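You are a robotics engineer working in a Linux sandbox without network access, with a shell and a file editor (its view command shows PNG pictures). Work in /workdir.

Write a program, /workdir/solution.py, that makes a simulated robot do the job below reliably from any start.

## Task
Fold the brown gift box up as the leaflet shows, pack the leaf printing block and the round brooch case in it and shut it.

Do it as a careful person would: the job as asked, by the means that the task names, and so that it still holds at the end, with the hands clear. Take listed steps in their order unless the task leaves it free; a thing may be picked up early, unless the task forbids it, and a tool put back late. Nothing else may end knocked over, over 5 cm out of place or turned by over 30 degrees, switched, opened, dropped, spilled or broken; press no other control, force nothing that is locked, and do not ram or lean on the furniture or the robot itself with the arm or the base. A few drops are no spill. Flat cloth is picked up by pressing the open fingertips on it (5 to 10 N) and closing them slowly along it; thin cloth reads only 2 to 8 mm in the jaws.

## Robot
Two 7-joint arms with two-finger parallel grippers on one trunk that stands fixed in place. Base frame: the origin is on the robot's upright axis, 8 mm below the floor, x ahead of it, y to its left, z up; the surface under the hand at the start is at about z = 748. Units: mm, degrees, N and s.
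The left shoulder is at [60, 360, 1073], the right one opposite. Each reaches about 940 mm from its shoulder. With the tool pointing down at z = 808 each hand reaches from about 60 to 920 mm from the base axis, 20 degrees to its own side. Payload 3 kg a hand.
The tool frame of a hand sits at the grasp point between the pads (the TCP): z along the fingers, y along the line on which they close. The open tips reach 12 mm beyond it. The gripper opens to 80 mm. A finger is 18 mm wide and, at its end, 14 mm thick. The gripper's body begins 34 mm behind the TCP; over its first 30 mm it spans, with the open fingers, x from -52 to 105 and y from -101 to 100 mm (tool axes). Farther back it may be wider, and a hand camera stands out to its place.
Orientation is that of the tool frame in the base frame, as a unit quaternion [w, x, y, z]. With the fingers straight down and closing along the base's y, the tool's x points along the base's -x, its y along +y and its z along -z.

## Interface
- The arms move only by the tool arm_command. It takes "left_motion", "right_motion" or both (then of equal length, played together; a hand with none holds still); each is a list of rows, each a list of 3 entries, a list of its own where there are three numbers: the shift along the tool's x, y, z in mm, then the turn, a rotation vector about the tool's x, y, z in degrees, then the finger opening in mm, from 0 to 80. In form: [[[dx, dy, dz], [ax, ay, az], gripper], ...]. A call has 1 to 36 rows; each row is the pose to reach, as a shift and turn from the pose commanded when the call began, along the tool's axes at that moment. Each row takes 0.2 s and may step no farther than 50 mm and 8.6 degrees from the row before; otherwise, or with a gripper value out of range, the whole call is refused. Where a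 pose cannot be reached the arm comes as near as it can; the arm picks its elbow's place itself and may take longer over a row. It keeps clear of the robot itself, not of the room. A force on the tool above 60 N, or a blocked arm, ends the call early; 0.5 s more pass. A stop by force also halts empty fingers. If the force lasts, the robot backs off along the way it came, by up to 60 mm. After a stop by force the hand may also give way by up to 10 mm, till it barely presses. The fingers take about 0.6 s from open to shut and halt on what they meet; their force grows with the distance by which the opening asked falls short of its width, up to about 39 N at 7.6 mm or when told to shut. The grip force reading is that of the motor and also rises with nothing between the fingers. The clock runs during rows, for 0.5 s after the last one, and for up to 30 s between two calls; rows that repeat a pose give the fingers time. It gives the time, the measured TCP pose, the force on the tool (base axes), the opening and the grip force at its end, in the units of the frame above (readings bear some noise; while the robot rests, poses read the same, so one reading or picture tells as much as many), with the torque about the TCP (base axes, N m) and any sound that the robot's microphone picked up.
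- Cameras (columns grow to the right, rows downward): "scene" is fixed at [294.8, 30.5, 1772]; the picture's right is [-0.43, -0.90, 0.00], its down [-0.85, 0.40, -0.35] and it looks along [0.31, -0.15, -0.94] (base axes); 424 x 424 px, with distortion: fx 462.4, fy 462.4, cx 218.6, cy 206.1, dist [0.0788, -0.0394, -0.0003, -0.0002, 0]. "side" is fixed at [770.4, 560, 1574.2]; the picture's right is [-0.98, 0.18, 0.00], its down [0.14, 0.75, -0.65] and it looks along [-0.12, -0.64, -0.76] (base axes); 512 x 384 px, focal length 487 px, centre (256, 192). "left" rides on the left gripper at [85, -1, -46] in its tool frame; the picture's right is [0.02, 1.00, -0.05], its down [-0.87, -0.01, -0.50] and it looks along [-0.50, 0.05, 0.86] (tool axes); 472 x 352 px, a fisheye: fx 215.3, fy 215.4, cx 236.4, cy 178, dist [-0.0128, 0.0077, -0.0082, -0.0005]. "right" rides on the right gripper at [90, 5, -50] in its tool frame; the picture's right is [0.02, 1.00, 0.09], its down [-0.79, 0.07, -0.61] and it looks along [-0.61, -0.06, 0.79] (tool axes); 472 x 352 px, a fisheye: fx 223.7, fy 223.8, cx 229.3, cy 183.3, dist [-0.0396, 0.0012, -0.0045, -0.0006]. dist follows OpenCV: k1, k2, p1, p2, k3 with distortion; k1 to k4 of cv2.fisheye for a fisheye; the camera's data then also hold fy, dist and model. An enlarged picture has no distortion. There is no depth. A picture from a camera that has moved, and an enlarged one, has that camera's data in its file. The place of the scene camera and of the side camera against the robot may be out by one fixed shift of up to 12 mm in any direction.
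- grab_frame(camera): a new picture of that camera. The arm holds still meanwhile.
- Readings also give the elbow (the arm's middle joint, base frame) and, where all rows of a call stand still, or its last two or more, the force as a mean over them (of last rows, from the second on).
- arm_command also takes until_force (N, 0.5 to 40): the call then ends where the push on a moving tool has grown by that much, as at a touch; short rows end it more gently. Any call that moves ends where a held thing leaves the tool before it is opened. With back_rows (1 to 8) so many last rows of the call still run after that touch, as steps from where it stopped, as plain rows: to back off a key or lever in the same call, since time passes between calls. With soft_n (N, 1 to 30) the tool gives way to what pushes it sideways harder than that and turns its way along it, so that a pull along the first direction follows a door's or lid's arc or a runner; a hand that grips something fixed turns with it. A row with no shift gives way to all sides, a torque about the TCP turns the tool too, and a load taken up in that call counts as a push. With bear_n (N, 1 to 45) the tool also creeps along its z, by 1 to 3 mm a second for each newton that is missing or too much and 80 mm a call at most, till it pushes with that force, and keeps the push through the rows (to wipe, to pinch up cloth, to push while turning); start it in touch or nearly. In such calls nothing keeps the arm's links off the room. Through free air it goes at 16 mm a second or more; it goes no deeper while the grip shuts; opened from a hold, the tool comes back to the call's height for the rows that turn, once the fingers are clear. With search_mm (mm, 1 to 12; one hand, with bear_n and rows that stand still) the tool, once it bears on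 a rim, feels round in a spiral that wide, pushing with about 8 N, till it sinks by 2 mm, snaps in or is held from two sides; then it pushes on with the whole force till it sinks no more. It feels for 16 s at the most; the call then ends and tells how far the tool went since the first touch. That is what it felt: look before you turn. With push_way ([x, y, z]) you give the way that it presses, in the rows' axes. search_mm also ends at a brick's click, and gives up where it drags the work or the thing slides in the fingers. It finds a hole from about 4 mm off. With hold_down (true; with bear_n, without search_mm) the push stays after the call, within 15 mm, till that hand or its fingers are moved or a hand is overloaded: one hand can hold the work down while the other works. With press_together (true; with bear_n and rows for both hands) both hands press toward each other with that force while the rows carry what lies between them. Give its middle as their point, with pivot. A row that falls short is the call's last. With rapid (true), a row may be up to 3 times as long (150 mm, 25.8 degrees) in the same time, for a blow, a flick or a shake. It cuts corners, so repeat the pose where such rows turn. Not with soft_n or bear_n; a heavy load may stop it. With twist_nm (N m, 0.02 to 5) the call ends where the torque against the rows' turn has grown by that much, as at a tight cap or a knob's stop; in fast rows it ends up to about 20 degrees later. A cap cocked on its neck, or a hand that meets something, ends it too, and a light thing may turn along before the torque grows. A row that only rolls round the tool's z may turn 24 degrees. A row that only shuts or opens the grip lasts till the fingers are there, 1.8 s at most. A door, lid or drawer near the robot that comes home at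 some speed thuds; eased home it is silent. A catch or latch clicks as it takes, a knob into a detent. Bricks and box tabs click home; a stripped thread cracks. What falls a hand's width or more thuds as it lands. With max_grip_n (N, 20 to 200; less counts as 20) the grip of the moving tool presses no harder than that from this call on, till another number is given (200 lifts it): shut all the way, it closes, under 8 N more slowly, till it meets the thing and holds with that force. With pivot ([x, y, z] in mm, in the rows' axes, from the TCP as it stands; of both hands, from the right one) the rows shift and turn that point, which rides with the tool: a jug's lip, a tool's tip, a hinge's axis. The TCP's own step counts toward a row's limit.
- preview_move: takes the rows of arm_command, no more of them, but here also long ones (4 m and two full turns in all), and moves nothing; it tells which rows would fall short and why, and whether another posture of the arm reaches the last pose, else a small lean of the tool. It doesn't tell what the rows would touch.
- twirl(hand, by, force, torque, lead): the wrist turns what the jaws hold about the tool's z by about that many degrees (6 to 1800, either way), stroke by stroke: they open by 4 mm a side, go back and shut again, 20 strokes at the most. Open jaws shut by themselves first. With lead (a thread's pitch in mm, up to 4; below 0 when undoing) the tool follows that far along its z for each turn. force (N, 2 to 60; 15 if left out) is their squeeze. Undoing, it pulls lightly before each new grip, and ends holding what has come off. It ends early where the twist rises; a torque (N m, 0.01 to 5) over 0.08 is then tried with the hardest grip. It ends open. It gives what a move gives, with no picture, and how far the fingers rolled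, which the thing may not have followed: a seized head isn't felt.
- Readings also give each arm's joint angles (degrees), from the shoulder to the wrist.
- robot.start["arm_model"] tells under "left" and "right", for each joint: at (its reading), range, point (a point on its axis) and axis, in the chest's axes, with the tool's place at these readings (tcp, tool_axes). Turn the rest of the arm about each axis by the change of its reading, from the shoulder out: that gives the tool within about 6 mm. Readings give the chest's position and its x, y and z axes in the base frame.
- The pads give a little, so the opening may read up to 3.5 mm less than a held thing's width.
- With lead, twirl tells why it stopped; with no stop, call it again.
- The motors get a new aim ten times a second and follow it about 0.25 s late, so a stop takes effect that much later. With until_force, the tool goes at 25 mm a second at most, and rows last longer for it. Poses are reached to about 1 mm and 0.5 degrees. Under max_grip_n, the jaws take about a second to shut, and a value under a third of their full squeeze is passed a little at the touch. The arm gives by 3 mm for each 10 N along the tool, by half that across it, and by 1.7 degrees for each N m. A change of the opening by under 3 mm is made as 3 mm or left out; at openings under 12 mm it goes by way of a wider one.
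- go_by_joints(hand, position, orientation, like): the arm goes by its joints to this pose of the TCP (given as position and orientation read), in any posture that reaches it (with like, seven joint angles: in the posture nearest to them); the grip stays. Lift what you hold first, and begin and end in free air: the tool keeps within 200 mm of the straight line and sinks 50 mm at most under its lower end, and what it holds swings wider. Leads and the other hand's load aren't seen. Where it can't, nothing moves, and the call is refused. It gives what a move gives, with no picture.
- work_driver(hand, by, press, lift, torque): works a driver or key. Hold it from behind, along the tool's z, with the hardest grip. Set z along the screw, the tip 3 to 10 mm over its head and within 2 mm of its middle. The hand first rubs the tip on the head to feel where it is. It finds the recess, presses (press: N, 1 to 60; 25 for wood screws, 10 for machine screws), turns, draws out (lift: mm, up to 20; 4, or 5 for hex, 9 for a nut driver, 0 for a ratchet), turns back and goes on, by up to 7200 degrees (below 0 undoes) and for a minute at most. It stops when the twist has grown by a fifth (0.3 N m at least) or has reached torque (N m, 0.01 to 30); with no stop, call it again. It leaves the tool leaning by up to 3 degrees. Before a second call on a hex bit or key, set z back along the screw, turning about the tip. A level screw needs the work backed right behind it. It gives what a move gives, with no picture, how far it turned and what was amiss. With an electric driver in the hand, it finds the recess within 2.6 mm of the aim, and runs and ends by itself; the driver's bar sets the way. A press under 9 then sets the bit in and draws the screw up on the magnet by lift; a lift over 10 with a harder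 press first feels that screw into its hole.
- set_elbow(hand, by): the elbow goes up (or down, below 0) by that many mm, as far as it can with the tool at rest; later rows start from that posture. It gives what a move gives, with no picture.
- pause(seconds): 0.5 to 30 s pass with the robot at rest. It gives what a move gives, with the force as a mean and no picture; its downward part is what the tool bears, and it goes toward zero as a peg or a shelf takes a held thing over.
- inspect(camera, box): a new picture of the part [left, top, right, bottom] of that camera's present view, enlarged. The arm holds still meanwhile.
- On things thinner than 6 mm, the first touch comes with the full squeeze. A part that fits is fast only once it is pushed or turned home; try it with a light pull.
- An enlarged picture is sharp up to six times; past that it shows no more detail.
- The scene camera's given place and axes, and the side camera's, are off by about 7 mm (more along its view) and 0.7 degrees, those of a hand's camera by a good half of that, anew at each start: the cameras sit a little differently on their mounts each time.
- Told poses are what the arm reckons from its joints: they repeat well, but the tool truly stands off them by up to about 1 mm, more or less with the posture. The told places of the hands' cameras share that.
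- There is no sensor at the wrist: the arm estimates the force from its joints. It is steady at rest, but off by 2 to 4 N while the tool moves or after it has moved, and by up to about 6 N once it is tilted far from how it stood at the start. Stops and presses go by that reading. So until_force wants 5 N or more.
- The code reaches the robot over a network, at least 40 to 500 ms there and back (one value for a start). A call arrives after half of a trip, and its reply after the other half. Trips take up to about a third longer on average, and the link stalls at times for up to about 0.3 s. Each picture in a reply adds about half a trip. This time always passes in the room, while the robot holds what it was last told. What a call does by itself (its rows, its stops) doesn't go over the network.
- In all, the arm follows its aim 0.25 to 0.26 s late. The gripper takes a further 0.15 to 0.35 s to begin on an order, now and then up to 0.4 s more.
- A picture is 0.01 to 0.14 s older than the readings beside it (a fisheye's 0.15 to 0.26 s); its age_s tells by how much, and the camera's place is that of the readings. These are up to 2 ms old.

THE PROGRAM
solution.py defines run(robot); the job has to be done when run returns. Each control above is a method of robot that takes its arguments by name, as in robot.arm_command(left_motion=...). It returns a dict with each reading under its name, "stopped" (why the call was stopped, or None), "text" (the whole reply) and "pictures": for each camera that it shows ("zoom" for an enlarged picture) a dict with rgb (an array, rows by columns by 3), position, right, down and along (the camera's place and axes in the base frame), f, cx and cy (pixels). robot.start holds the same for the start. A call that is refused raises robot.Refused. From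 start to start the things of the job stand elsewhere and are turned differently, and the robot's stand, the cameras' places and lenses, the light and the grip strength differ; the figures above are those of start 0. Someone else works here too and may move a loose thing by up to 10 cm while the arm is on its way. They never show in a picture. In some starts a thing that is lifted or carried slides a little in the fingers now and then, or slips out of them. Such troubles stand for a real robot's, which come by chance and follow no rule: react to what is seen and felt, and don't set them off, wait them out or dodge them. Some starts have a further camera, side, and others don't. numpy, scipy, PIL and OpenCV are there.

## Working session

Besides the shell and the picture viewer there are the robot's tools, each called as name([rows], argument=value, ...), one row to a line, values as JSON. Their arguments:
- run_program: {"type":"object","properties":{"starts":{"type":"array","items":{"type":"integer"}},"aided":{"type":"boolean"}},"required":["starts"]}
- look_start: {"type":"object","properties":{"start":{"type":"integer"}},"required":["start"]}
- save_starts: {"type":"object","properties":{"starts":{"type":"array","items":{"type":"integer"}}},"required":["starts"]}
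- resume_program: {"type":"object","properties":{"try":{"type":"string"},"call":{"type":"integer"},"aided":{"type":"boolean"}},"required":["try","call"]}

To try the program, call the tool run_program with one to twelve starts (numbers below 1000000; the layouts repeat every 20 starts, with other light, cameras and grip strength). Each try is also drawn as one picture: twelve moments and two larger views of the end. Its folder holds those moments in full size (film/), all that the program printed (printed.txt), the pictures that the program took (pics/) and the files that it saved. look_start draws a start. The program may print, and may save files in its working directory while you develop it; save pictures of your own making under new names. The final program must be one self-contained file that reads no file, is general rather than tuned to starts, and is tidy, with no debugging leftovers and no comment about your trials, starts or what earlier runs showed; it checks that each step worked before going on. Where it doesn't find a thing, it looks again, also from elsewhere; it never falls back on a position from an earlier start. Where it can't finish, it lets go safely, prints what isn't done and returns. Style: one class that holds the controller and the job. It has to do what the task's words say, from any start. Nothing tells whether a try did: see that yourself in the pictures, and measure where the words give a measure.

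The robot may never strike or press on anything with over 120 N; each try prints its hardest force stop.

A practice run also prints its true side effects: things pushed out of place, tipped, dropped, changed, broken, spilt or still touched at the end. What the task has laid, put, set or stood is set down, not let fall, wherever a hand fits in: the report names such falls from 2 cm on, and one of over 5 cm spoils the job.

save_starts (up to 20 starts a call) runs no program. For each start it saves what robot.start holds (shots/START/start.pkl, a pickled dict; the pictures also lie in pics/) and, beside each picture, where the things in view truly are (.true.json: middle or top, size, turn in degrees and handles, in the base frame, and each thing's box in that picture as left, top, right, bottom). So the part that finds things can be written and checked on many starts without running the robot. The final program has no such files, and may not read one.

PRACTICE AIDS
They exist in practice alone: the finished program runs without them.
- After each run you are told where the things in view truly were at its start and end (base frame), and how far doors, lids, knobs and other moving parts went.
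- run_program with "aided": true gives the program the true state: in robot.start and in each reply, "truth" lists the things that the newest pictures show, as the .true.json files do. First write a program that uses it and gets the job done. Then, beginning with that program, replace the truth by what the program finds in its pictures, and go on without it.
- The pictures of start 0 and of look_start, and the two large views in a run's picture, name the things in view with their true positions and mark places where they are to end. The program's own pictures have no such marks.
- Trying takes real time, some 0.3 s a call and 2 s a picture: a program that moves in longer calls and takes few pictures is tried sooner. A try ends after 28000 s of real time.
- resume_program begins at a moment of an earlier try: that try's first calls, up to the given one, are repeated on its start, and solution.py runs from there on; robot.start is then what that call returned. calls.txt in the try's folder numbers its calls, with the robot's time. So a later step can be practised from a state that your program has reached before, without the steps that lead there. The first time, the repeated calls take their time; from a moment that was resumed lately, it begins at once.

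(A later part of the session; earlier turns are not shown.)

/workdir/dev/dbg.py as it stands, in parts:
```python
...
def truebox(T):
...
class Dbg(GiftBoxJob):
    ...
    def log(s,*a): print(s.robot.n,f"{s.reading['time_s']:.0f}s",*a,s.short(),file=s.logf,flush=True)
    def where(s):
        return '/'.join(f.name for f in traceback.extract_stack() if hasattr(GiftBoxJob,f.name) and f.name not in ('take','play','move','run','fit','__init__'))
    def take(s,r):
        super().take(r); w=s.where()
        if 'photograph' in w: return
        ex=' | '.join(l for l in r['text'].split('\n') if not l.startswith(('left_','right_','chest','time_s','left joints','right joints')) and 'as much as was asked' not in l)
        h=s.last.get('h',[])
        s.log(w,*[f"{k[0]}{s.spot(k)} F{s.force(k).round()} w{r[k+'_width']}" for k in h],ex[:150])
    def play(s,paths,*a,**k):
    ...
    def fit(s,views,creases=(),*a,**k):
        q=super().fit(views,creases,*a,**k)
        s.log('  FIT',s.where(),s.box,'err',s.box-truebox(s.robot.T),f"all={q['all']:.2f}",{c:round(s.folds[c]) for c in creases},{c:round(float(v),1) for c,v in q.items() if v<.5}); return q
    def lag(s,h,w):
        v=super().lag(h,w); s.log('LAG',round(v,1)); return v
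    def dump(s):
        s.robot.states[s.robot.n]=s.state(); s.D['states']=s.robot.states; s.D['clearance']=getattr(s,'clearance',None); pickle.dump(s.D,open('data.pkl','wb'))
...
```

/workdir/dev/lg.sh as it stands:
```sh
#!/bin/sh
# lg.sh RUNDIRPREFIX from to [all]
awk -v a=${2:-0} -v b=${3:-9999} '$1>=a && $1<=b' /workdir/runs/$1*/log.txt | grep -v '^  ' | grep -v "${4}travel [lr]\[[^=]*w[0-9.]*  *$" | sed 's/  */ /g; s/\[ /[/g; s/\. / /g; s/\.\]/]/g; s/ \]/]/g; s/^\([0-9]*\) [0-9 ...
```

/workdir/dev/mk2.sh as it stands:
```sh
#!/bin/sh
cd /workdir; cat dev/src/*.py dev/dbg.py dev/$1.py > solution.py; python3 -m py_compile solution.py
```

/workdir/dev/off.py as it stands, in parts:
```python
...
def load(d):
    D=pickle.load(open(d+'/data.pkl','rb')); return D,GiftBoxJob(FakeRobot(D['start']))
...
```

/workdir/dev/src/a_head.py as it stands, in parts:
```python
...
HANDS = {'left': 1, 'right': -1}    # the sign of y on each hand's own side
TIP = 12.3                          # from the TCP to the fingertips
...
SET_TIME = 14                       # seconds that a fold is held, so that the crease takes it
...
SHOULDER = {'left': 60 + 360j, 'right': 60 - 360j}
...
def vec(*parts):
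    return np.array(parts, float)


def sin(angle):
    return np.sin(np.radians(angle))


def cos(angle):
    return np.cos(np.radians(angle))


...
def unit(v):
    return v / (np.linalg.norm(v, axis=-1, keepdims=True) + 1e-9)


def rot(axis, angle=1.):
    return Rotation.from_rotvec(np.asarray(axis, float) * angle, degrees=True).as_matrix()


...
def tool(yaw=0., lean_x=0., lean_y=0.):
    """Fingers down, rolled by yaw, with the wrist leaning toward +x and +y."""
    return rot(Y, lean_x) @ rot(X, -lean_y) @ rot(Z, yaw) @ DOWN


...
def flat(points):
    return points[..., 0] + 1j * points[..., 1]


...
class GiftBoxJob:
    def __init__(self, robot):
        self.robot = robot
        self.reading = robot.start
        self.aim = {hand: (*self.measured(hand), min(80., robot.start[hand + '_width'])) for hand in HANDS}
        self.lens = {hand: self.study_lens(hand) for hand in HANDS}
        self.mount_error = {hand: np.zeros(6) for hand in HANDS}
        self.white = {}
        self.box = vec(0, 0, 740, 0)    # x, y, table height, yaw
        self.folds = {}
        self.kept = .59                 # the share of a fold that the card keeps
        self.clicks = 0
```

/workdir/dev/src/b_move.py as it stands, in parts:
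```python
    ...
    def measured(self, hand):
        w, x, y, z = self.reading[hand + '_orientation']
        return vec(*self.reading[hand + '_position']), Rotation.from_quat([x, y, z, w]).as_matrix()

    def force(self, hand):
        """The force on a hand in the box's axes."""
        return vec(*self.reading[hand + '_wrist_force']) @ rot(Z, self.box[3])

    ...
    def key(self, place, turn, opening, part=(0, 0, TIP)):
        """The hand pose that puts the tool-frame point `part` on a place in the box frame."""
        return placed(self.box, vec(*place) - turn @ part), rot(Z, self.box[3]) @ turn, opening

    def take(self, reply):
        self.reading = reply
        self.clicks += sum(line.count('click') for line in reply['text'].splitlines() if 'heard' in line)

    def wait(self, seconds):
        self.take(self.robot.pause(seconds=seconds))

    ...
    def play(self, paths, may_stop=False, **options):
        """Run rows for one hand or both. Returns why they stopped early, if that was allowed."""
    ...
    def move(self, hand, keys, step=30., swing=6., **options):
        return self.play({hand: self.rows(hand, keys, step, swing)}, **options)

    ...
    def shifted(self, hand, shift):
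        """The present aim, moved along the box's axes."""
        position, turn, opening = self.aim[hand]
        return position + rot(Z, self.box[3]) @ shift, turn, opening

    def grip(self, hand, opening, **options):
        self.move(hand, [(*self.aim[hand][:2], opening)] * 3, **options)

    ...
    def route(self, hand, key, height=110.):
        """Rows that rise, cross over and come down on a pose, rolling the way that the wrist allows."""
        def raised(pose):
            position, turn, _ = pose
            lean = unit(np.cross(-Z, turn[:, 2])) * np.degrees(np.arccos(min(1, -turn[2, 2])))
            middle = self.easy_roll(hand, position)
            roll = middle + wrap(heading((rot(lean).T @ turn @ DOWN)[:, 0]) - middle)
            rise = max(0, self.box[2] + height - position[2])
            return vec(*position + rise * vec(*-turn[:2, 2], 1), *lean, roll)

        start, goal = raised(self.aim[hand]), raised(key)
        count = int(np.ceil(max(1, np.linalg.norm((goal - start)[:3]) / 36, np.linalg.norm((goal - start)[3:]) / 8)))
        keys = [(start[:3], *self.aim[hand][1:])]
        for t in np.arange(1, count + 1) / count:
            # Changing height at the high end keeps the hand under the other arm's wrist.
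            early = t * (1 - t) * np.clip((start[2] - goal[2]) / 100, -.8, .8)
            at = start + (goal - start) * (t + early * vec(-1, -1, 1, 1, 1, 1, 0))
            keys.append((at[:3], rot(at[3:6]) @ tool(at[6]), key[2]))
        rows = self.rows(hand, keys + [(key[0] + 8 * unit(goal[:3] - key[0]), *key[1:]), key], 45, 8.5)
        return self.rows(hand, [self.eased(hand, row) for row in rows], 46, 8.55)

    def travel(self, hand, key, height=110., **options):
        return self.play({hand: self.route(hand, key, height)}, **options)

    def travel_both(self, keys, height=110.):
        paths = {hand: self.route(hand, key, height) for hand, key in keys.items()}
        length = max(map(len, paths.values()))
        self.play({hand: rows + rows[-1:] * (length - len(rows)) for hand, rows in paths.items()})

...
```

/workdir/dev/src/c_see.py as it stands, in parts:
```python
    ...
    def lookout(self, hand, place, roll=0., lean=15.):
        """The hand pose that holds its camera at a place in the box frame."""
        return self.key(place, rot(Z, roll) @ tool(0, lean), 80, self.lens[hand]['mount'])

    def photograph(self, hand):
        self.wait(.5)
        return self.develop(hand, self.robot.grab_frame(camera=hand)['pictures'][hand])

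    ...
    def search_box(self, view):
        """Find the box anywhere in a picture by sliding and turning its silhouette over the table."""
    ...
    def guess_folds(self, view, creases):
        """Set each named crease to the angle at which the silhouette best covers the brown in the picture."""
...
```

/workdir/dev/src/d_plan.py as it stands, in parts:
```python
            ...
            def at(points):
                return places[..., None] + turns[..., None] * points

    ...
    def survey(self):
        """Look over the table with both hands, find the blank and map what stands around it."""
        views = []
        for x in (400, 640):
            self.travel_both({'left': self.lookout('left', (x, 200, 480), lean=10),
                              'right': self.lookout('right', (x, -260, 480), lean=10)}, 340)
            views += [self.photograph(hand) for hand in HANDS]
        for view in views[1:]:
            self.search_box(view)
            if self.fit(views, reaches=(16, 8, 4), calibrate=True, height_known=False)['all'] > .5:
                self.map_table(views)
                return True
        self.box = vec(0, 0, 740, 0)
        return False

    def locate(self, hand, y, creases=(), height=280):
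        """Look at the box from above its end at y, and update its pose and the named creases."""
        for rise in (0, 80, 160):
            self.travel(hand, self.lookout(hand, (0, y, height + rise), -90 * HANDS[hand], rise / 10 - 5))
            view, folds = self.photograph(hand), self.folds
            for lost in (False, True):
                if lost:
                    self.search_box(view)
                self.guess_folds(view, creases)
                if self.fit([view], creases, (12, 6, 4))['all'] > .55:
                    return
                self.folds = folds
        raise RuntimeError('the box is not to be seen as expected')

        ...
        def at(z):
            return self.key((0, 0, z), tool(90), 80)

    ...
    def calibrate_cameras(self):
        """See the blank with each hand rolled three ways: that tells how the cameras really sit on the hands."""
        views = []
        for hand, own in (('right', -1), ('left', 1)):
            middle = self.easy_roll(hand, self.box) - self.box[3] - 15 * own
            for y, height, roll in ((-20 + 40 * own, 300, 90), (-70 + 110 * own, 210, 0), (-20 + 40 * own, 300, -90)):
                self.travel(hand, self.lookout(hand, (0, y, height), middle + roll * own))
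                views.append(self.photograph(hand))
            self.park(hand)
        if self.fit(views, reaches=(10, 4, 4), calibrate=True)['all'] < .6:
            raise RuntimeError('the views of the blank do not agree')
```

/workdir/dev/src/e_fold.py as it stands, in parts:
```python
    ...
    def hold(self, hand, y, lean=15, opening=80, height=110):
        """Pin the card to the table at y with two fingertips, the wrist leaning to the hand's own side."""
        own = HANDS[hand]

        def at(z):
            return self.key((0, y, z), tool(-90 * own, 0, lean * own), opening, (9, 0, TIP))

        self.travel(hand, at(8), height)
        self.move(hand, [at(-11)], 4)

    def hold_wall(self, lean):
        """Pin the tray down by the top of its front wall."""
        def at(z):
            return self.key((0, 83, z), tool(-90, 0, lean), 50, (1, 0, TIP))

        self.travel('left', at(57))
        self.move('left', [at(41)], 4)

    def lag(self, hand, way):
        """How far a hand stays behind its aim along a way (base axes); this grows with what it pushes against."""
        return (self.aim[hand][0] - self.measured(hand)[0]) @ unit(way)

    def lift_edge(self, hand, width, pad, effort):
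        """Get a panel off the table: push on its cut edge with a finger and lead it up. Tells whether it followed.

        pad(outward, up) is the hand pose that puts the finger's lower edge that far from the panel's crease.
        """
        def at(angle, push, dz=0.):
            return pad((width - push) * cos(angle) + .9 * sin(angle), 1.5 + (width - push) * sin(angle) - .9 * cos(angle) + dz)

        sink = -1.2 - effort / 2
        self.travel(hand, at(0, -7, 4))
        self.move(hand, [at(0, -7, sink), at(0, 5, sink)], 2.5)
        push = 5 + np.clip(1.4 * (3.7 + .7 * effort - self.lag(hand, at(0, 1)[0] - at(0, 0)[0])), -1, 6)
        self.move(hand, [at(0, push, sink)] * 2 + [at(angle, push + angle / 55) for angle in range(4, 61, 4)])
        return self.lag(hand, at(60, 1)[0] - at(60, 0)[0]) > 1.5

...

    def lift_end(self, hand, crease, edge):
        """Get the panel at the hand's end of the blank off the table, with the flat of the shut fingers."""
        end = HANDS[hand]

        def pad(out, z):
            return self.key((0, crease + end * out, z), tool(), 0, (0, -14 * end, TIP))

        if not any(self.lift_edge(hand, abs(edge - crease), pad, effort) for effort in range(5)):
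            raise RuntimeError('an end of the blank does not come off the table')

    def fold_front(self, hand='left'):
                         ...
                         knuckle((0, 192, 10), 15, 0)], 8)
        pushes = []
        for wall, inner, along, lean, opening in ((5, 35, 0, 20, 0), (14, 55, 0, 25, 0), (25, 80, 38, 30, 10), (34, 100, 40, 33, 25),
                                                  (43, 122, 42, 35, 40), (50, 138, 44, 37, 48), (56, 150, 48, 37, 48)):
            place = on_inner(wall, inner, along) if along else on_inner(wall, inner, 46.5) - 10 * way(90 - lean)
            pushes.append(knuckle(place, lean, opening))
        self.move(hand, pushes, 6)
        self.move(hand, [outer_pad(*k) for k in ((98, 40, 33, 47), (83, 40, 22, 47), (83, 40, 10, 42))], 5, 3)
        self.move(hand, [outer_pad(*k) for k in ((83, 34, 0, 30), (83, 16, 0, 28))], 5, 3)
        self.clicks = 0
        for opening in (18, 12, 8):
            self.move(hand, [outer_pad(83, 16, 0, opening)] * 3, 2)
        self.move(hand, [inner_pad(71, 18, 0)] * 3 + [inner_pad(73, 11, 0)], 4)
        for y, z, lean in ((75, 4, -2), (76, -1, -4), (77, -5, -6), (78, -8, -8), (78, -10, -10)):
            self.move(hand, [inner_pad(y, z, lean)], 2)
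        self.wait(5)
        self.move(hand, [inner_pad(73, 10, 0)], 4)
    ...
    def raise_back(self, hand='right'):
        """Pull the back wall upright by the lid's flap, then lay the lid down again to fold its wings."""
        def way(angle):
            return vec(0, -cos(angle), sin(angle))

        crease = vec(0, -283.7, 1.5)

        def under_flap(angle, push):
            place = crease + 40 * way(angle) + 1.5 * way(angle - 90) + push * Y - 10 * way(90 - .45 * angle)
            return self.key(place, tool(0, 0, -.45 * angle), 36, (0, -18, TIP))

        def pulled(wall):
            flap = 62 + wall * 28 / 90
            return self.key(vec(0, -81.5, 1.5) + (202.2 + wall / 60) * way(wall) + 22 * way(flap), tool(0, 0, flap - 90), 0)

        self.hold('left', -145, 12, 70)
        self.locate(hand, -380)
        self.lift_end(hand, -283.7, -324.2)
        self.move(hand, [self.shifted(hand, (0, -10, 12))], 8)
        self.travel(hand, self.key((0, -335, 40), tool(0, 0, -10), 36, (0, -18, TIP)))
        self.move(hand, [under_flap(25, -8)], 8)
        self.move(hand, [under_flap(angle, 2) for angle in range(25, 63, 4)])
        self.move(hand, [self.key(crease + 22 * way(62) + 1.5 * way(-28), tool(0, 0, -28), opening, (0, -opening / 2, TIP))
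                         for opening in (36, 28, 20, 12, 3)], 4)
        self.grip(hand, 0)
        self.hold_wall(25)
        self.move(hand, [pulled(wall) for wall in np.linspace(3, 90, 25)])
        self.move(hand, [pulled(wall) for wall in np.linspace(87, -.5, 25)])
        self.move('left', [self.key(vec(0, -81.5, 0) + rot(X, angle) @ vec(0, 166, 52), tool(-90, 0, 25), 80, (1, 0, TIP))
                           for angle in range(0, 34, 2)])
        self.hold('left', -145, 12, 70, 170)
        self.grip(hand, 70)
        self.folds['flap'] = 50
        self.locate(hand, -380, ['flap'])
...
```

View /workdir/v/m.png

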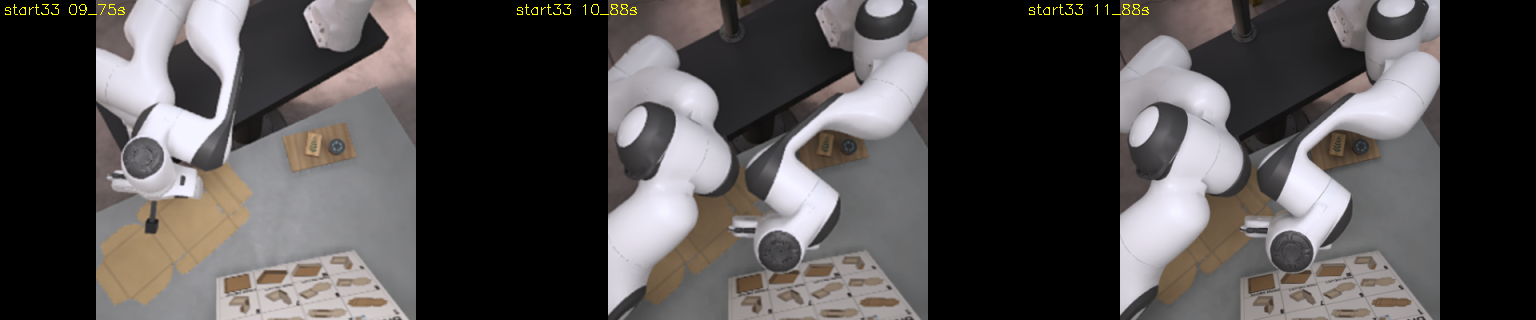

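```bash
cd /workdir && python3 - <<'E'
import pickle
D=pickle.load(open('runs/040_start35/data.pkl','rb')); m=D['start']['arm_model']
for h in m: print(h,[(j['at'],j['range'],[round(a,1) for a in j['axis']]) for j in m[h]['joints']] if isinstance(m[h],dict) and 'joints' in m[h] else m[h])
print([k for k in D['start']])
E
```

```text
left {'at': [2.36, -28.91, 0.56, 151.28, 0.32, 57.65, 2.68], 'range': [[-164.0, 164.0], [-99.0, 99.0], [-164.0, 164.0], [6.0, 174.0], [-164.0, 164.0], [-33.0, 179.0], [-209.0, 119.0]], 'point': [[60.0, 360.0, 0.0], [60.0, 360.0, 0.0], [-92.7, 366.3, 276.6], [-20.5, 362.5, 316.5], [347.5, 344.8, 180.6], [347.5, 344.8, 180.6], [435.4, 340.7, 73.5]], 'axis': [[0.0, 0.0, -1.0], [0.0413, 0.9991, 0.0], [0.4831, -0.0199, -0.8754], [0.0498, 0.9988, 0.0047], [-0.8437, 0.0395, 0.5354], [0.0468, 0.9989, 0.0], [0.0003, 0.0, 1.0]], 'slides': [False, False, False, False, False, False, False], 'tcp': [435.4, 340.7, -26.5], 'tool_axes': [[-1.0, 0.0001, 0.0003], [0.0001, 1.0, 0.0], [-0.0003, 0.0, -1.0]]}
right {'at': [23.83, 3.1, 4.61, 122.88, -0.39, 54.08, 28.7], 'range': [[-164.0, 164.0], [-99.0, 99.0], [-164.0, 164.0], [6.0, 174.0], [-164.0, 164.0], [-33.0, 179.0], [-209.0, 119.0]], 'point': [[60.0, -360.0, 0.0], [60.0, -360.0, 0.0], [75.6, -353.1, 315.5], [148.0, -313.9, 311.1], [463.6, -142.2, 152.4], [463.6, -142.2, 152.4], [540.8, -100.2, 45.3]], 'axis': [[0.0, 0.0, 1.0], [-0.404, 0.9147, 0.0], [0.0494, 0.0218, 0.9985], [-0.4761, 0.8794, 0.0043], [0.7106, 0.3876, -0.5872], [-0.4796, 0.8775, -0.0011], [-0.0001, -0.0014, -1.0]], 'slides': [False, False, False, False, False, False, False], 'tcp': [540.8, -100.3, -54.7], 'tool_axes': [[-1.0, 0.0008, 0.0001], [0.0008, 1.0, -0.0014], [-0.0001, -0.0014, -1.0]]}
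['stopped', 'text', 'time_s', 'left_position', 'left_orientation', 'left_wrist_force', 'left_wrist_torque', 'left_width', 'left_finger_force', 'left_joint angles', 'left_elbow', 'right_position', 'right_orientation', 'right_wrist_force', 'right_wrist_torque', 'right_width', 'right_finger_force', 'right_joint angles', 'right_elbow', 'chest position', 'chest axes', 'truth', 'pictures', 'arm_model']
```

```bash
cd /workdir && python3 - <<'E'
p='dev/src/a_head.py'; s=open(p).read()
s=s.replace("        self.clicks = 0\n","        self.clicks = 0\n        self.pinning = set()            # the hands that hold the card down\n")
open(p,'w').write(s)

p='dev/src/b_move.py'; s=open(p).read()
s=s.replace('''        rows = self.rows(hand, keys + [(key[0] + 8 * unit(goal[:3] - key[0]), *key[1:]), key], 45, 8.5)
''','''        keys += [(key[0] + (goal[:3] - key[0]) * share, *key[1:]) for share in (.6, .35, .18, .06, 0)]
        rows = self.rows(hand, keys, 45, 8.5)
''')
a=s.index("    def travel(self"); b=s.index("    def travel_both(")
s=s[:a]+'''    def travel(self, hand, key, height=110.):
        if hand in self.pinning:
            self.pinning.remove(hand)
            self.move(hand, [self.shifted(hand, 22 * Z)], 6)
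            position, turn, opening = self.aim[hand]
            self.move(hand, [(position - 70 * turn[:, 2], turn, opening)])
            self.centre_elbow(hand)
        self.play({hand: self.route(hand, key, height)})

    def centre_elbow(self, hand):
        """Take up the present aim afresh, with the elbow straight up."""
        position, turn, _ = self.aim[hand]
        out = flat(position - 210 * turn[:, 2]) - SHOULDER[hand]
        joints = list(self.reading[hand + '_joint angles'])
        joints[:3], joints[4] = (-HANDS[hand] * np.angle(out, True), (abs(out) - 430) / 5.5, 0), 0
        self.take(self.robot.go_by_joints(hand=hand, position=position.tolist(), like=[float(angle) for angle in joints],
                                          orientation=np.roll(Rotation.from_matrix(turn).as_quat(), 1).tolist()))

'''+s[b:]
s=s.rstrip('\n')+"\n        self.centre_elbow(hand)\n\n"
open(p,'w').write(s)

p='dev/src/d_plan.py'; s=open(p).read()
a=s.index("            for y, height, roll in (("); b=s.index("                views.append(self.photograph(hand))\n            self.park")
s=s[:a]+'''            for roll, back, height, lean in ((90, 110, 280, 5), (0, 110, 210, 12), (-90, -10, 300, 18)):
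                roll = middle + roll * own
                self.travel(hand, self.lookout(hand, vec(0, 20 * own - 50, height) - back * rot(Z, roll) @ X, roll, lean))
'''+s[b:]
s=s.replace('''                    self.search_box(view)
                self.guess_folds(view, creases)''','''                    self.search_box(view)
                self.fit([view], (), (12, 6))
                self.guess_folds(view, creases)''')
s=s.replace('''            view, folds = self.photograph(hand), self.folds''','''            self.centre_elbow(hand)
            view, folds = self.photograph(hand), self.folds''')
open(p,'w').write(s)

p='dev/src/e_fold.py'; s=open(p).read()
s=s.replace('''        self.move(hand, [at(-11)], 4)
''','''        self.move(hand, [at(-6)], 4)
        self.move(hand, [at(-6)] * 5, bear_n=35, hold_down=True, push_way=(-Z @ self.aim[hand][1]).tolist())
        self.pinning.add(hand)
''')
s=s.replace("np.clip(1.4 * (3.7 + .7 * effort - self.lag(hand, at(0, 1)[0] - at(0, 0)[0])), -1, 6)","np.clip(1.3 * (5.3 + .7 * effort - self.lag(hand, at(0, 1)[0] - at(0, 0)[0])), -1, 7)")
a=s.index("    def lift_end("); b=s.index("        self.move(hand, [outer_pad(*k) for k in ((83, 34, 0, 30)")
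s=s[:a]+'''    def pinch_end(self, hand, crease, width, effort):
        """Raise the last panel at the hand's end of the blank by 62 degrees and take it between the fingers."""
        end = HANDS[hand]

        def way(angle):
            return vec(0, end * cos(angle), sin(angle))

        def knuckle(out, z):
            return self.key((0, crease + end * out, z), tool(), 0, (0, -14 * end, TIP))

        def under(angle, along, opening, shift=(0, 0, 0)):
            place = vec(0, crease, 1.5) + along * way(angle) + 1.5 * way(angle - 90) + shift
            return self.key(place, tool(0, 0, end * angle * 28 / 62), opening, (0, end * opening / 2, TIP))

        if not any(self.lift_edge(hand, width, knuckle, effort + more) for more in range(5)):
            raise RuntimeError('an end of the blank does not come off the table')
        self.move(hand, [self.shifted(hand, (0, end * 10, 14))], 8)
        self.move(hand, [under(22, width, 36, (0, end * 14, z)) for z in (40, 40, 25, -9)], 8)
        self.move(hand, [under(angle, width, 36, -2 * end * Y - 10 * way(90 - .45 * angle)) for angle in range(22, 63, 4)])
        self.move(hand, [under(62, width - 19, opening) for opening in (36, 28, 20, 12, 3)], 4)
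        self.grip(hand, 0)

    def fold_front(self, hand='left'):
        """Raise the front wall, roll its top and the inner wall over the ears and press the tabs home."""
        def pulled(wall):
            inner = 62 + wall * 28 / 90
            place = vec(0, 81.5, 1.5) + rot(X, wall) @ (52.5 * Y) + rot(X, inner) @ (33 * Y)
            return self.key(place, tool(0, 0, 90 - inner), 0)

        def outer_pad(y, z, lean, opening):
            return self.key((0, y, z), tool(0, 0, lean), opening, (0, max(opening, 10) / 2, TIP))

        def inner_pad(y, z, lean, opening=17):
            return self.key((0, y, z), tool(0, 0, lean), opening, (0, -opening / 2, TIP))

        self.hold('right', -115)
        self.locate(hand, 230)
        self.pinch_end(hand, 134, 52, -1)
        self.move(hand, [pulled(wall) for wall in np.linspace(0, 90, 16)])
        self.wait(SET_TIME)
        self.move(hand, [pulled(wall) for wall in np.linspace(90, 55, 6)])
        self.grip(hand, 34)
        self.move(hand, [outer_pad(*k, 34) for k in ((180, 105, 20), (210, 85, 25), (198, 45, 28))], 15)
        self.move(hand, [outer_pad(*k, 34) for k in ((142, 48, 30), (122, 46, 30), (101, 42, 30), (83, 40, 28), (83, 40, 10))], 5, 3)
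'''+s[b:]
a=s.index("        crease = vec(0, -283.7, 1.5)\n"); b=s.index("        def pulled(wall):\n            flap")
s=s[:a]+s[b:]
a=s.index("        self.lift_end(hand, -283.7, -324.2)"); b=s.index("        self.hold_wall(25)")
s=s[:a]+"        self.pinch_end(hand, -283.7, 41, -2)\n"+s[b:]
open(p,'w').write(s)

p='dev/dbg.py'; s=open(p).read()
s=s.replace('''w{r[k+'_width']}" for k in h]''','''w{r[k+'_width']}"+s.elb(k) for k in h]''')
s=s.replace("    def dump(s):",'''    def elb(s,k):
        p,R=s.measured(k); o=flat(p-210*R[:,2])-SHOULDER[k]; e=((flat(vec(*s.reading[k+'_elbow']))-SHOULDER[k])/o*abs(o)).imag*HANDS[k]
        q=[h for h in s.pinning if h!=k and s.force(h)[2]<25]
        return (f' elb{e:.0f}' if abs(e)>90 else '')+''.join(f' WEAK{s.force(h)[2]:.0f}' for h in q)
    def dump(s):''').replace("if 'photograph' in w: return","if 'photograph' in w or ('centre_elbow' in w and not r['stopped'] and s.robot.n>20): return")
open(p,'w').write(s)
E
sed -i 's/cut -c1-190/sed "s\/the held thing left the tool; the commanded pose is now the measured one\/HELD\/; s\/stopped in row\/row\/" | cut -c1-${C:-150}/' dev/lg.sh; dev/mk2.sh m2
```

```text
(no output)
```

run_program(starts=[26,33,35], aided=true)

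```text
start 26: the program ran to its end; ended at 361 s after 148 calls; force stops 1, the hardest at 61 N; side effects: gift box lid is still touched; gift box left front ear is still touched; picture: runs/041_start26/film.png
truly, at the start (base frame, mm): brown gift box middle [711.0, -271.0, 732.0], turned 140.0 degrees; leaf printing block middle [716.0, 124.0, 750.0], turned 177.0 degrees; brown gift box inside top [710.0, -272.0, 733.0], turned 140.0 degrees; round brooch case middle [665.0, 235.0, 751.0], turned -112.0 degrees; goods board middle [694.0, 171.0, 736.0], turned -145.0 degrees; brown gift box right back ear middle [565.0, -287.0, 732.0], turned to 0.0 degrees (shut 90.0, open 0.0); brown gift box right lid wing middle [506.0, -373.0, 732.0], turned to 0.0 degrees (shut 90.0, open 0.0); brown gift box back wall middle [642.0, -352.0, 732.0], turned to -0.0 degrees (shut 90.0, open 0.0); brown gift box lid middle [577.0, -429.0, 732.0], turned to 0.0 degrees (shut 90.0, open 0.0); brown gift box left lid wing middle [645.0, -490.0, 732.0], turned to 0.0 degrees (shut 90.0, open 0.0); brown gift box right side middle [633.0, -206.0, 732.0], turned to -0.0 degrees (shut 90.0, open 0.0); brown gift box lid flap middle [515.0, -503.0, 732.0], turned to 0.0 degrees (shut 90.0, open 0.0); brown gift box left back ear middle [720.0, -417.0, 732.0], turned to 0.0 degrees (shut 90.0, open 0.0); brown gift box left side middle [788.0, -336.0, 732.0], turned to -0.0 degrees (shut 90.0, open 0.0); brown gift box right front ear middle [703.0, -124.0, 732.0], turned to -0.0 degrees (shut 90.0, open 0.0); brown gift box front wall middle [779.0, -190.0, 732.0], turned to -0.0 degrees (shut 90.0, open 0.0)
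truly, at the end (base frame, mm): brown gift box middle [621.0, -186.0, 732.0], turned -167.0 degrees; leaf printing block middle [716.0, 124.0, 750.0], turned 177.0 degrees; brown gift box inside top [621.0, -188.0, 733.0], turned -167.0 degrees; round brooch case middle [665.0, 235.0, 751.0], turned -112.0 degrees; brown gift box left front ear middle [659.0, -113.0, 758.0], turned to 121.7 degrees (shut 90.0, open 0.0); brown gift box lid middle [667.0, -388.0, 732.0], turned to 0.0 degrees (shut 90.0, open 0.0); brown gift box back wall middle [645.0, -290.0, 732.0], turned to -0.0 degrees (shut 90.0, open 0.0); brown gift box left side middle [697.0, -169.0, 756.0], turned to 85.4 degrees (shut 90.0, open 0.0); brown gift box front wall middle [597.0, -83.0, 732.0], turned to 0.0 degrees (shut 90.0, open 0.0); brown gift box right back ear middle [590.0, -276.0, 757.0], turned to 84.3 degrees (shut 90.0, open 0.0); brown gift box wall top middle [591.0, -55.0, 732.0], turned to -0.0 degrees (shut 90.0, open 0.0); brown gift box left back ear middle [688.0, -253.0, 758.0], turned to 86.1 degrees (shut 90.0, open 0.0); brown gift box right lid wing middle [579.0, -412.0, 732.0], turned to 0.3 degrees (shut 90.0, open 0.0); brown gift box left lid wing middle [756.0, -371.0, 732.0], turned to 0.2 degrees (shut 90.0, open 0.0); brown gift box inner wall middle [585.0, -29.0, 732.0], turned to 0.1 degrees (shut 90.0, open 0.0); brown gift box right side middle [546.0, -203.0, 756.0], turned to 88.7 degrees (shut 90.0, open 0.0)
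truly, parts that move: brown gift box right back ear turns from 90 (shut) to 0 (open) degrees: 0 at the start, -28.2 to 148.2 on the way, 84.3 at the end; brown gift box right lid wing turns from 90 (shut) to 0 (open) degrees: 0 at the start, 0 to 0.3 on the way, 0.3 at the end; brown gift box back wall turns from 90 (shut) to 0 (open) degrees: -0 at the start, -0 to 0.2 on the way, -0 at the end; brown gift box lid turns from 90 (shut) to 0 (open) degrees: 0 at the start, 0 to 0 on the way, 0 at the end; brown gift box left lid wing turns from 90 (shut) to 0 (open) degrees: 0 at the start, 0 to 0.2 on the way, 0.2 at the end; brown gift box right side turns from 90 (shut) to 0 (open) degrees: -0 at the start, -0 to 148.3 on the way, 88.7 at the end; brown gift box lid flap turns from 90 (shut) to 0 (open) degrees: 0 at the start, 0 to 0.1 on the way, 0.1 at the end; brown gift box left back ear turns from 90 (shut) to 0 (open) degrees: 0 at the start, -22.6 to 148.6 on the way, 86.1 at the end
EXC 148 RuntimeError('stopped in row 15 (right hand): the force on the tool passed its limit at 61 N (the readings are from after the stop); the commanded pose is now the measured one')

start 33: the program ran to its end; ended at 105 s after 46 calls; force stops 0; side effects: none; picture: runs/041_start33/film.png
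truly, at the start (base frame, mm): brown gift box middle [371.0, -324.0, 733.0], turned -179.0 degrees; leaf printing block middle [357.0, 49.0, 752.0], turned 138.0 degrees; brown gift box inside top [371.0, -326.0, 734.0], turned -179.0 degrees; round brooch case middle [401.0, 109.0, 752.0], turned 23.0 degrees; goods board middle [370.0, 67.0, 737.0], turned 163.0 degrees; brown gift box left back ear middle [474.0, -428.0, 733.0], turned to 0.0 degrees (shut 90.0, open 0.0); brown gift box back wall middle [374.0, -430.0, 733.0], turned to -0.0 degrees (shut 90.0, open 0.0); brown gift box left lid wing middle [467.0, -533.0, 733.0], turned to 0.0 degrees (shut 90.0, open 0.0); brown gift box lid middle [376.0, -531.0, 733.0], turned to 0.0 degrees (shut 90.0, open 0.0); brown gift box left side middle [472.0, -322.0, 733.0], turned to -0.0 degrees (shut 90.0, open 0.0); brown gift box right back ear middle [273.0, -432.0, 733.0], turned to 0.0 degrees (shut 90.0, open 0.0); brown gift box right lid wing middle [285.0, -536.0, 733.0], turned to 0.0 degrees (shut 90.0, open 0.0); brown gift box lid flap middle [378.0, -628.0, 733.0], turned to 0.0 degrees (shut 90.0, open 0.0); brown gift box inner wall middle [368.0, -162.0, 733.0], turned to 0.0 degrees (shut 90.0, open 0.0); brown gift box right side middle [270.0, -326.0, 733.0], turned to -0.0 degrees (shut 90.0, open 0.0); brown gift box left front ear middle [470.0, -215.0, 733.0], turned to -0.0 degrees (shut 90.0, open 0.0)
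truly, at the end (base frame, mm): brown gift box middle [350.0, -396.0, 733.0], turned -171.0 degrees; leaf printing block middle [357.0, 49.0, 752.0], turned 138.0 degrees; brown gift box inside top [351.0, -397.0, 734.0], turned -171.0 degrees; round brooch case middle [401.0, 109.0, 752.0], turned 23.0 degrees; brown gift box lid flap middle [399.0, -695.0, 733.0], turned to 0.0 degrees (shut 90.0, open 0.0); brown gift box lid middle [383.0, -600.0, 733.0], turned to 0.0 degrees (shut 90.0, open 0.0); brown gift box right lid wing middle [294.0, -618.0, 733.0], turned to 0.0 degrees (shut 90.0, open 0.0); brown gift box left lid wing middle [473.0, -589.0, 733.0], turned to 0.0 degrees (shut 90.0, open 0.0); brown gift box front wall middle [334.0, -291.0, 733.0], turned to 0.0 degrees (shut 90.0, open 0.0); brown gift box left side middle [450.0, -380.0, 733.0], turned to -0.0 degrees (shut 90.0, open 0.0); brown gift box wall top middle [329.0, -263.0, 733.0], turned to -0.0 degrees (shut 90.0, open 0.0); brown gift box right side middle [251.0, -412.0, 733.0], turned to 0.0 degrees (shut 90.0, open 0.0); brown gift box left front ear middle [433.0, -274.0, 733.0], turned to 0.0 degrees (shut 90.0, open 0.0); brown gift box back wall middle [367.0, -501.0, 733.0], turned to -0.0 degrees (shut 90.0, open 0.0); brown gift box inner wall middle [325.0, -236.0, 733.0], turned to -0.0 degrees (shut 90.0, open 0.0); brown gift box right front ear middle [234.0, -306.0, 733.0], turned to 0.0 degrees (shut 90.0, open 0.0)
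truly, parts that move: brown gift box left back ear turns from 90 (shut) to 0 (open) degrees: 0 at the start, 0 to 0 on the way, 0 at the end; brown gift box back wall turns from 90 (shut) to 0 (open) degrees: -0 at the start, -0 to -0 on the way, -0 at the end; brown gift box left lid wing turns from 90 (shut) to 0 (open) degrees: 0 at the start, 0 to 0 on the way, 0 at the end; brown gift box lid turns from 90 (shut) to 0 (open) degrees: 0 at the start, 0 to 0 on the way, 0 at the end; brown gift box left side turns from 90 (shut) to 0 (open) degrees: -0 at the start, -0 to -0 on the way, -0 at the end; brown gift box right back ear turns from 90 (shut) to 0 (open) degrees: 0 at the start, 0 to 0 on the way, 0 at the end; brown gift box right lid wing turns from 90 (shut) to 0 (open) degrees: 0 at the start, 0 to 0 on the way, 0 at the end; brown gift box lid flap turns from 90 (shut) to 0 (open) degrees: 0 at the start, 0 to 0 on the way, 0 at the end
EXC 46 RuntimeError('left hand out of reach, approached as far as the arm can: row 1 (row 1: the arm is stretched; short by 20.0 mm')

start 35: the program ran to its end; ended at 580 s after 220 calls; force stops 0; side effects: gift box inner is still touched; gift box back is still touched; gift box roll is still touched; picture: runs/041_start35/film.png
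truly, at the start (base frame, mm): brown gift box middle [494.0, 13.0, 746.0], turned -134.0 degrees; leaf printing block middle [563.0, 298.0, 766.0], turned 80.0 degrees; brown gift box inside top [495.0, 12.0, 748.0], turned -134.0 degrees; round brooch case middle [595.0, 192.0, 765.0], turned -64.0 degrees; brown gift box back wall middle [570.0, -62.0, 746.0], turned to -0.0 degrees (shut 90.0, open 0.0); brown gift box right back ear middle [499.0, -133.0, 746.0], turned to 0.0 degrees (shut 90.0, open 0.0); brown gift box lid middle [642.0, -132.0, 746.0], turned to 0.0 degrees (shut 90.0, open 0.0); brown gift box right lid wing middle [580.0, -199.0, 746.0], turned to 0.0 degrees (shut 90.0, open 0.0); brown gift box right side middle [423.0, -59.0, 746.0], turned to -0.0 degrees (shut 90.0, open 0.0); brown gift box left back ear middle [640.0, 11.0, 746.0], turned to 0.0 degrees (shut 90.0, open 0.0); brown gift box left lid wing middle [708.0, -70.0, 746.0], turned to 0.0 degrees (shut 90.0, open 0.0); brown gift box left side middle [565.0, 85.0, 746.0], turned to -0.0 degrees (shut 90.0, open 0.0); goods board middle [572.0, 255.0, 751.0], turned 30.0 degrees; brown gift box lid flap middle [711.0, -200.0, 746.0], turned to 0.0 degrees (shut 90.0, open 0.0); brown gift box front wall middle [418.0, 87.0, 746.0], turned to -0.0 degrees (shut 90.0, open 0.0); brown gift box right front ear middle [346.0, 16.0, 746.0], turned to -0.0 degrees (shut 90.0, open 0.0)
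truly, at the end (base frame, mm): brown gift box middle [472.0, -161.0, 748.0], turned -171.0 degrees; leaf printing block middle [563.0, 298.0, 766.0], turned 80.0 degrees; brown gift box inside top [473.0, -163.0, 749.0], turned -171.0 degrees; round brooch case middle [595.0, 192.0, 765.0], turned -64.0 degrees; brown gift box front wall middle [459.0, -81.0, 773.0], turned to 89.6 degrees (shut 90.0, open 0.0); brown gift box inner wall middle [461.0, -89.0, 776.0], turned to 106.3 degrees (shut 90.0, open 0.0); brown gift box back wall middle [489.0, -266.0, 746.0], turned to 0.8 degrees (shut 90.0, open 0.0); brown gift box wall top middle [460.0, -84.0, 799.0], turned to 69.9 degrees (shut 90.0, open 0.0); brown gift box right front ear middle [412.0, -92.0, 774.0], turned to 89.6 degrees (shut 90.0, open 0.0); brown gift box left front ear middle [507.0, -76.0, 774.0], turned to 89.6 degrees (shut 90.0, open 0.0); brown gift box left back ear middle [535.0, -234.0, 772.0], turned to 83.3 degrees (shut 90.0, open 0.0); brown gift box right back ear middle [436.0, -252.0, 772.0], turned to 77.9 degrees (shut 90.0, open 0.0); brown gift box lid middle [505.0, -366.0, 747.0], turned to 0.3 degrees (shut 90.0, open 0.0); brown gift box right side middle [396.0, -174.0, 772.0], turned to 88.3 degrees (shut 90.0, open 0.0); brown gift box left side middle [549.0, -149.0, 772.0], turned to 88.3 degrees (shut 90.0, open 0.0); brown gift box left lid wing middle [595.0, -354.0, 747.0], turned to 0.2 degrees (shut 90.0, open 0.0)
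truly, parts that move: brown gift box back wall turns from 90 (shut) to 0 (open) degrees: -0 at the start, -1.4 to 5.9 on the way, 0.8 at the end; brown gift box right back ear turns from 90 (shut) to 0 (open) degrees: 0 at the start, -16.7 to 145.9 on the way, 77.9 at the end; brown gift box lid turns from 90 (shut) to 0 (open) degrees: 0 at the start, 0 to 1.1 on the way, 0.3 at the end; brown gift box right lid wing turns from 90 (shut) to 0 (open) degrees: 0 at the start, 0 to 0.3 on the way, 0.3 at the end; brown gift box right side turns from 90 (shut) to 0 (open) degrees: -0 at the start, -0 to 144.6 on the way, 88.3 at the end; brown gift box left back ear turns from 90 (shut) to 0 (open) degrees: 0 at the start, -14.5 to 148.2 on the way, 83.3 at the end; brown gift box left lid wing turns from 90 (shut) to 0 (open) degrees: 0 at the start, 0 to 0.2 on the way, 0.2 at the end; brown gift box left side turns from 90 (shut) to 0 (open) degrees: -0 at the start, -0 to 143.7 on the way, 88.3 at the end
EXC 220 RuntimeError('the tabs do not click')
```

```bash
cd /workdir; python3 - <<'E'
p='dev/dbg.py'; s=open(p).read()
s=s.replace('''        s.log('  FIT',s.where(),s.box,'err',s.box-truebox(s.robot.T),f"all={q['all']:.2f}",{c:round(s.folds[c]) for c in creases},{c:round(float(v),1) for c,v in q.items() if v<.5}); return q''','''        if a!=((12,6),): s.last.pop('e',0); s.log('  FIT',s.where(),s.box.round()[[0,1,3]],f"{q['all']:.2f}",*[round(s.folds[c]) for c in creases])
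        return q''')
open(p,'w').write(s)
E
dev/lg.sh 041_start26 52 | grep -v FIT | C=120 cut -c1-125; dev/lg.sh 041_start33 42
```

```text
65 hold l[0.4 53.6 6.6] F[-6 8 16] w79.9 
66 hold l[0.4 53.5 6.4] F[-11 16 36] w79.9 
72 lift_edge r[85.3 -2.1 5.5] F[11 2 -2] w79.9 
72 LAG 4 
73 lift_edge r[62.7 -3.2 46.2] F[8 0 5] w79.9 Ls=58 err[0.2 0 -0.3 0.6]
73 LAG 5.5 
74 lift_wall r[87 -1.5 48] F[-2 0 -1] w79.9 Ls=26
76 lift_edge r[-85 -2 5.2] F[-15 -4 5] w79.9 
76 LAG 3.7 
77 lift_edge r[-61.8 -2.9 44.8] F[-18 -3 10] w80.1 Rs=55 err[-3 -0.6 -0.3 0.1]
77 LAG 4.3 
78 lift_wall r[-86.3 -2 47.7] F[1 3 -3] w79.9 Rs=24
87 hold l[-0.1 158.4 5.3] F[-5 8 20] w79.9 
88 hold l[-0.1 158.5 5] F[-10 12 35] w79.9 
94 overfold r[10.1 38 31.2] F[4 0 4] w76.7 Ls=137 Lfe=-2 Lbe=-2
95 wait r[8.9 38.2 30.5] F[3 0 4] w76.5 Ls=139 Lfe=-7 Lbe=-7
96 overfold r[58.7 38.3 38.4] F[-1 0 -1] w76 Ls=83 Lfe=-1 Lbe=-1
102 overfold r[7.8 38.4 29] F[3 1 10] w76.7 Ls=141 Lfe=-8 Lbe=-9
103 wait r[6.2 38.3 27] F[1 0 7] w76.3 Ls=146 Lfe=-22 Lbe=-23
104 overfold r[56.6 38.2 39.6] F[-2 1 0] w76 Ls=87 Lfe=-9 Lbe=-9
110 overfold r[-6.4 38.8 28.4] F[-12 2 15] w77.6 Rs=142 Rfe=-9 Rbe=-9
111 wait r[-3.9 38.5 25.5] F[-8 2 8] w76.9 Rs=148 Rfe=-28 Rbe=-28
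112 overfold r[-55.5 37.9 39.9] F[1 1 0] w76 Rs=88 Rfe=-13 Rbe=-13
118 turn_ear r[77.7 -119.3 30.6] F[-2 0 -1] w13.1 Lbe=1
119 turn_ear r[54.2 -112.2 31.2] F[-3 -1 -2] w4.9 row 5 (right hand): HELD Lbe=34
120 turn_ear r[58.8 -41.4 31.8] F[-9 1 -1] w7 Ls=84 Lbe=149
121 wait r[59.1 -41.4 31.8] F[-8 2 -1] w7 
122 turn_ear r[42.3 -60.3 30.6] F[-2 1 -1] w4.7 WEAK2 row 10 (right hand): HELD Ls=88 Lbe=117
123 turn_ear r[35.9 -80.8 31.2] F[-2 0 1] w30.4 WEAK19 Ls=87 Lbe=86
124 travel r[-81.4 -117.9 31.7] F[-2 0 0] w36.4 WEAK19 
125 turn_ear r[-79.6 -118.1 32] F[-2 1 2] w11.3 WEAK19 Rs=80 Rbe=4
126 turn_ear r[-54.7 -110 31.8] F[-2 -1 0] w5 WEAK2 row 6 (right hand): HELD Rs=87 Rbe=37
127 turn_ear r[-58.8 -42.7 32.1] F[5 -2 1] w7.2 WEAK17 Rs=84 Rbe=148
128 wait r[-59 -42.7 32.1] F[4 -3 1] w7.2 WEAK18 
129 turn_ear r[-42 -57.6 31] F[-3 1 -1] w4.9 WEAK1 row 10 (right hand): HELD Rs=89 Rbe=120
130 turn_ear r[-36.6 -82.1 31.2] F[-1 2 -0] w29.7 WEAK16 Rbe=84
131 travel r[5.2 -112.5 228.7] F[-1 1 -2] w79.6 WEAK16 
135 travel r[0.3 -158.9 9.8] F[-1 1 1] w79.6 WEAK15 
136 hold r[0.3 -159.3 5.2] F[-9 3 21] w79.7 WEAK14 
137 hold r[0.3 -159.2 5] F[-15 5 34] w79.7 WEAK14 
145 travel l[81.2 119.2 30.6] F[0 1 -1] w35.8 err[-1.2 -1.8 -0.3 0.1]
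146 turn_ear l[77.8 119.2 31] F[3 1 -0] w13 Lfe=2
147 turn_ear l[61.2 114.6 31.6] F[0 -1 0] w3.1 row 4 (left hand): HELD Ls=89 Lfe=27
148 turn_ear l[43.5 54.3 30.7] F[1 1 -0] w5.6 WEAK2 stops so far: 1, the hardest at 61 N | row 15 (right hand): the force on 
148 Traceback (most recent call last):
43 travel r[0.2 -329.9 149.9] F[-1 1 -1] w79.9 elb-209 
45 travel l[10 28.5 211.8] F[2 -1 1] w79.9 left OOR: row 28 (row 28: the arm is stretched; short by 11 mm and 0 degrees) 
46 travel l[8.2 28.4 211.5] F[1 -1 -0] w79.9 left OOR: row 1 (row 1: the arm is stretched; short by 20 mm and 1 degrees) 
46 Traceback (most recent call last):
```

```bash
cd /workdir && dev/lg.sh 041_start35 70 192| grep -E 'LAG|WEAK|hold|HELD' | cut -c1-110; dev/lg.sh 041_start35 193 | grep -v FIT | cut -c1-125
```

```text
81 hold l[1.5 52.5 6.8] F[-1 -1 20] w80.1 err[-1.6 0.2 -0.8 -0.2]
82 hold l[2.1 51.6 6.4] F[-2 0 33] w80.1 err[-2.6 1 -0.8 -0.2]
88 LAG 2.5 
89 LAG 5.7 
92 LAG 4 
93 LAG 0.4 
100 LAG 3.8 
101 LAG 3.4 
111 hold l[1.5 157.2 5.4] F[-1 3 20] w80.1 err[4.4 -1.9 -0.8 0.1]
112 hold l[2.3 156.4 5.2] F[-3 3 35] w80.1 err[3.3 -1.4 -0.8 0.2]
145 turn_ear r[47.2 -52 30.9] F[1 1 -1] w6 row 7 (right hand): HELD Ls=85 Lbe=132 err[2 -0.2 -0.7 0.4]
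149 turn_ear r[-57 -113.9 31] F[2 0 0] w4.8 WEAK2 row 5 (right hand): HELD Rs=90 Rbe=25 err[9.6 -7.9 -0.7 -4.7
150 turn_ear r[-60.3 -38.5 31.7] F[2 7 1] w6.6 WEAK22 Rs=88 Rbe=146 fw=-1 err[10.6 -7.6 -0.7 -4.5]
151 wait r[-60.4 -38.5 31.7] F[2 7 2] w6.3 WEAK23 
152 turn_ear r[-36.5 -81.2 31.5] F[-1 2 1] w30 WEAK23 Rs=86 Rbe=78 err[9 -8.1 -0.7 -4.9]
153 travel r[0.6 -116 226.2] F[0 1 0] w80.1 WEAK23 
157 travel r[0.8 -159.3 10.5] F[0 0 2] w80.1 WEAK23 
158 hold r[1.4 -159 5.3] F[-3 4 26] w80.1 WEAK22 err[-0.5 -1 -0.7 -0.6]
159 hold r[1.6 -159 5.1] F[-6 5 37] w80.1 WEAK22 
169 turn_ear l[55.8 112.7 31.2] F[1 1 -1] w4.5 row 5 (left hand): HELD Ls=90 Lfe=34 fw=0
172 turn_ear l[40.8 61.2 31] F[0 0 -1] w4.5 WEAK7 row 11 (left hand): HELD Ls=87 Lfe=115 err[-1.6 -0.6 -0.7 -0
176 turn_ear l[-55.2 113.1 30.4] F[0 0 1] w5.4 WEAK7 row 5 (left hand): HELD Rs=89 Rfe=30 err[0.1 3 -0.7 0.3]
179 turn_ear l[-47.9 50.5 31.2] F[0 0 0] w5.1 WEAK7 row 7 (left hand): HELD Rs=85 Rfe=133 fw=1 err[-0.9 1.8 -0
189 hold r[1.7 -106.9 5.4] F[-3 1 25] w79.8 err[0.6 -0.3 -0.7 -0.3]
190 hold r[2.4 -107 5.1] F[-3 2 36] w79.8 
196 lift_edge l[0.4 197.9 0.3] F[-2 11 7] w0 err[-0.6 -0.4 -0.7 -0]
196 LAG 2.9 
197 lift_edge l[1.2 173.2 40.5] F[-1 10 7] w0 fw=0 wt=36 iw=19 err[-1.8 2.6 -0.7 0]
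197 LAG 2.7 
198 pinch_end l[0.4 180.3 52.7] F[0 1 -1] w0 fw=7 wt=24 iw=11 bw=3 tilt3
199 pinch_end l[3.7 180.6 24.6] F[-2 16 24] w33.3 fw=0 wt=46 iw=17 bw=0 err[-3.2 3.4 -0.7 0.5] tilt0
200 pinch_end l[0.1 137.1 46.8] F[1 4 2] w35.4 fw=34 wt=58 iw=29 bw=3 tilt3
201 pinch_end l[0.5 149.6 31.1] F[1 1 2] w3.3 fw=17 wt=39 iw=21 bw=0 err[-2.8 1.9 -0.7 -0] tilt0
202 grip l[0.1 149.2 30.9] F[1 0 1] w0 wt=37
203 fold_front l[0.2 81.8 86.9] F[0 2 0] w0 Rs=84 Rfe=87 fw=73 wt=42 iw=22 bw=6 tilt6
204 wait l[0.3 81.8 87] F[0 1 0] w0 
205 fold_front l[0 117.6 77.1] F[0 -1 -0] w0 fw=52 wt=34 iw=18 bw=0 tilt1
206 grip l[0.1 117 76.5] F[0 -1 0] w33.9 fw=64 wt=35 tilt0
207 fold_front l[0.2 182.6 53] F[1 -1 1] w33.9 fw=41 wt=30 iw=16
208 fold_front l[0.9 65.9 46.9] F[-1 3 8] w33.6 Lfe=97 Rfe=97 fw=91 wt=58 iw=44
209 fold_front l[0.2 67.9 18.7] F[0 0 6] w27.6 Ls=90 Rs=90 Lfe=91 Rfe=90 wt=98 iw=52
210 fold_front l[0 72.1 17.5] F[-1 -1 5] w21.3 Lfe=90 Rfe=90 fw=89 wt=93 iw=67 err[-2.2 0.6 -0.7 -0.2]
211 fold_front l[0.2 75.4 18.2] F[-1 -1 4] w14.7 Ls=88 Rs=88 wt=74 iw=97
212 fold_front l[0.2 77.4 17.9] F[-1 3 6] w9.3 fw=90 wt=70 iw=110
213 fold_front l[0.3 78.6 13.6] F[-1 -4 5] w18.3 wt=71 iw=102
214 fold_front l[0.3 79.8 8.2] F[0 -4 8] w18.3 wt=70 iw=105 err[-1.8 -0.4 -0.7 0]
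215 fold_front l[0.6 80.3 8.3] F[-2 -1 17] w18.9 Lfe=91 Rfe=91 wt=69 iw=106
216 fold_front l[0.8 80.1 8.2] F[-4 0 25] w19.2 
217 fold_front l[1.2 80.1 8.2] F[-4 2 31] w19.2 
218 fold_front l[1.6 80.2 8.2] F[-4 4 37] w18.9 
219 wait l[1.7 80.5 8.2] F[-4 4 37] w18.9 
220 fold_front l[0.4 80.8 10.5] F[0 -2 0] w18 Lfe=90 Rfe=90 tilt1
220 Traceback (most recent call last):
```

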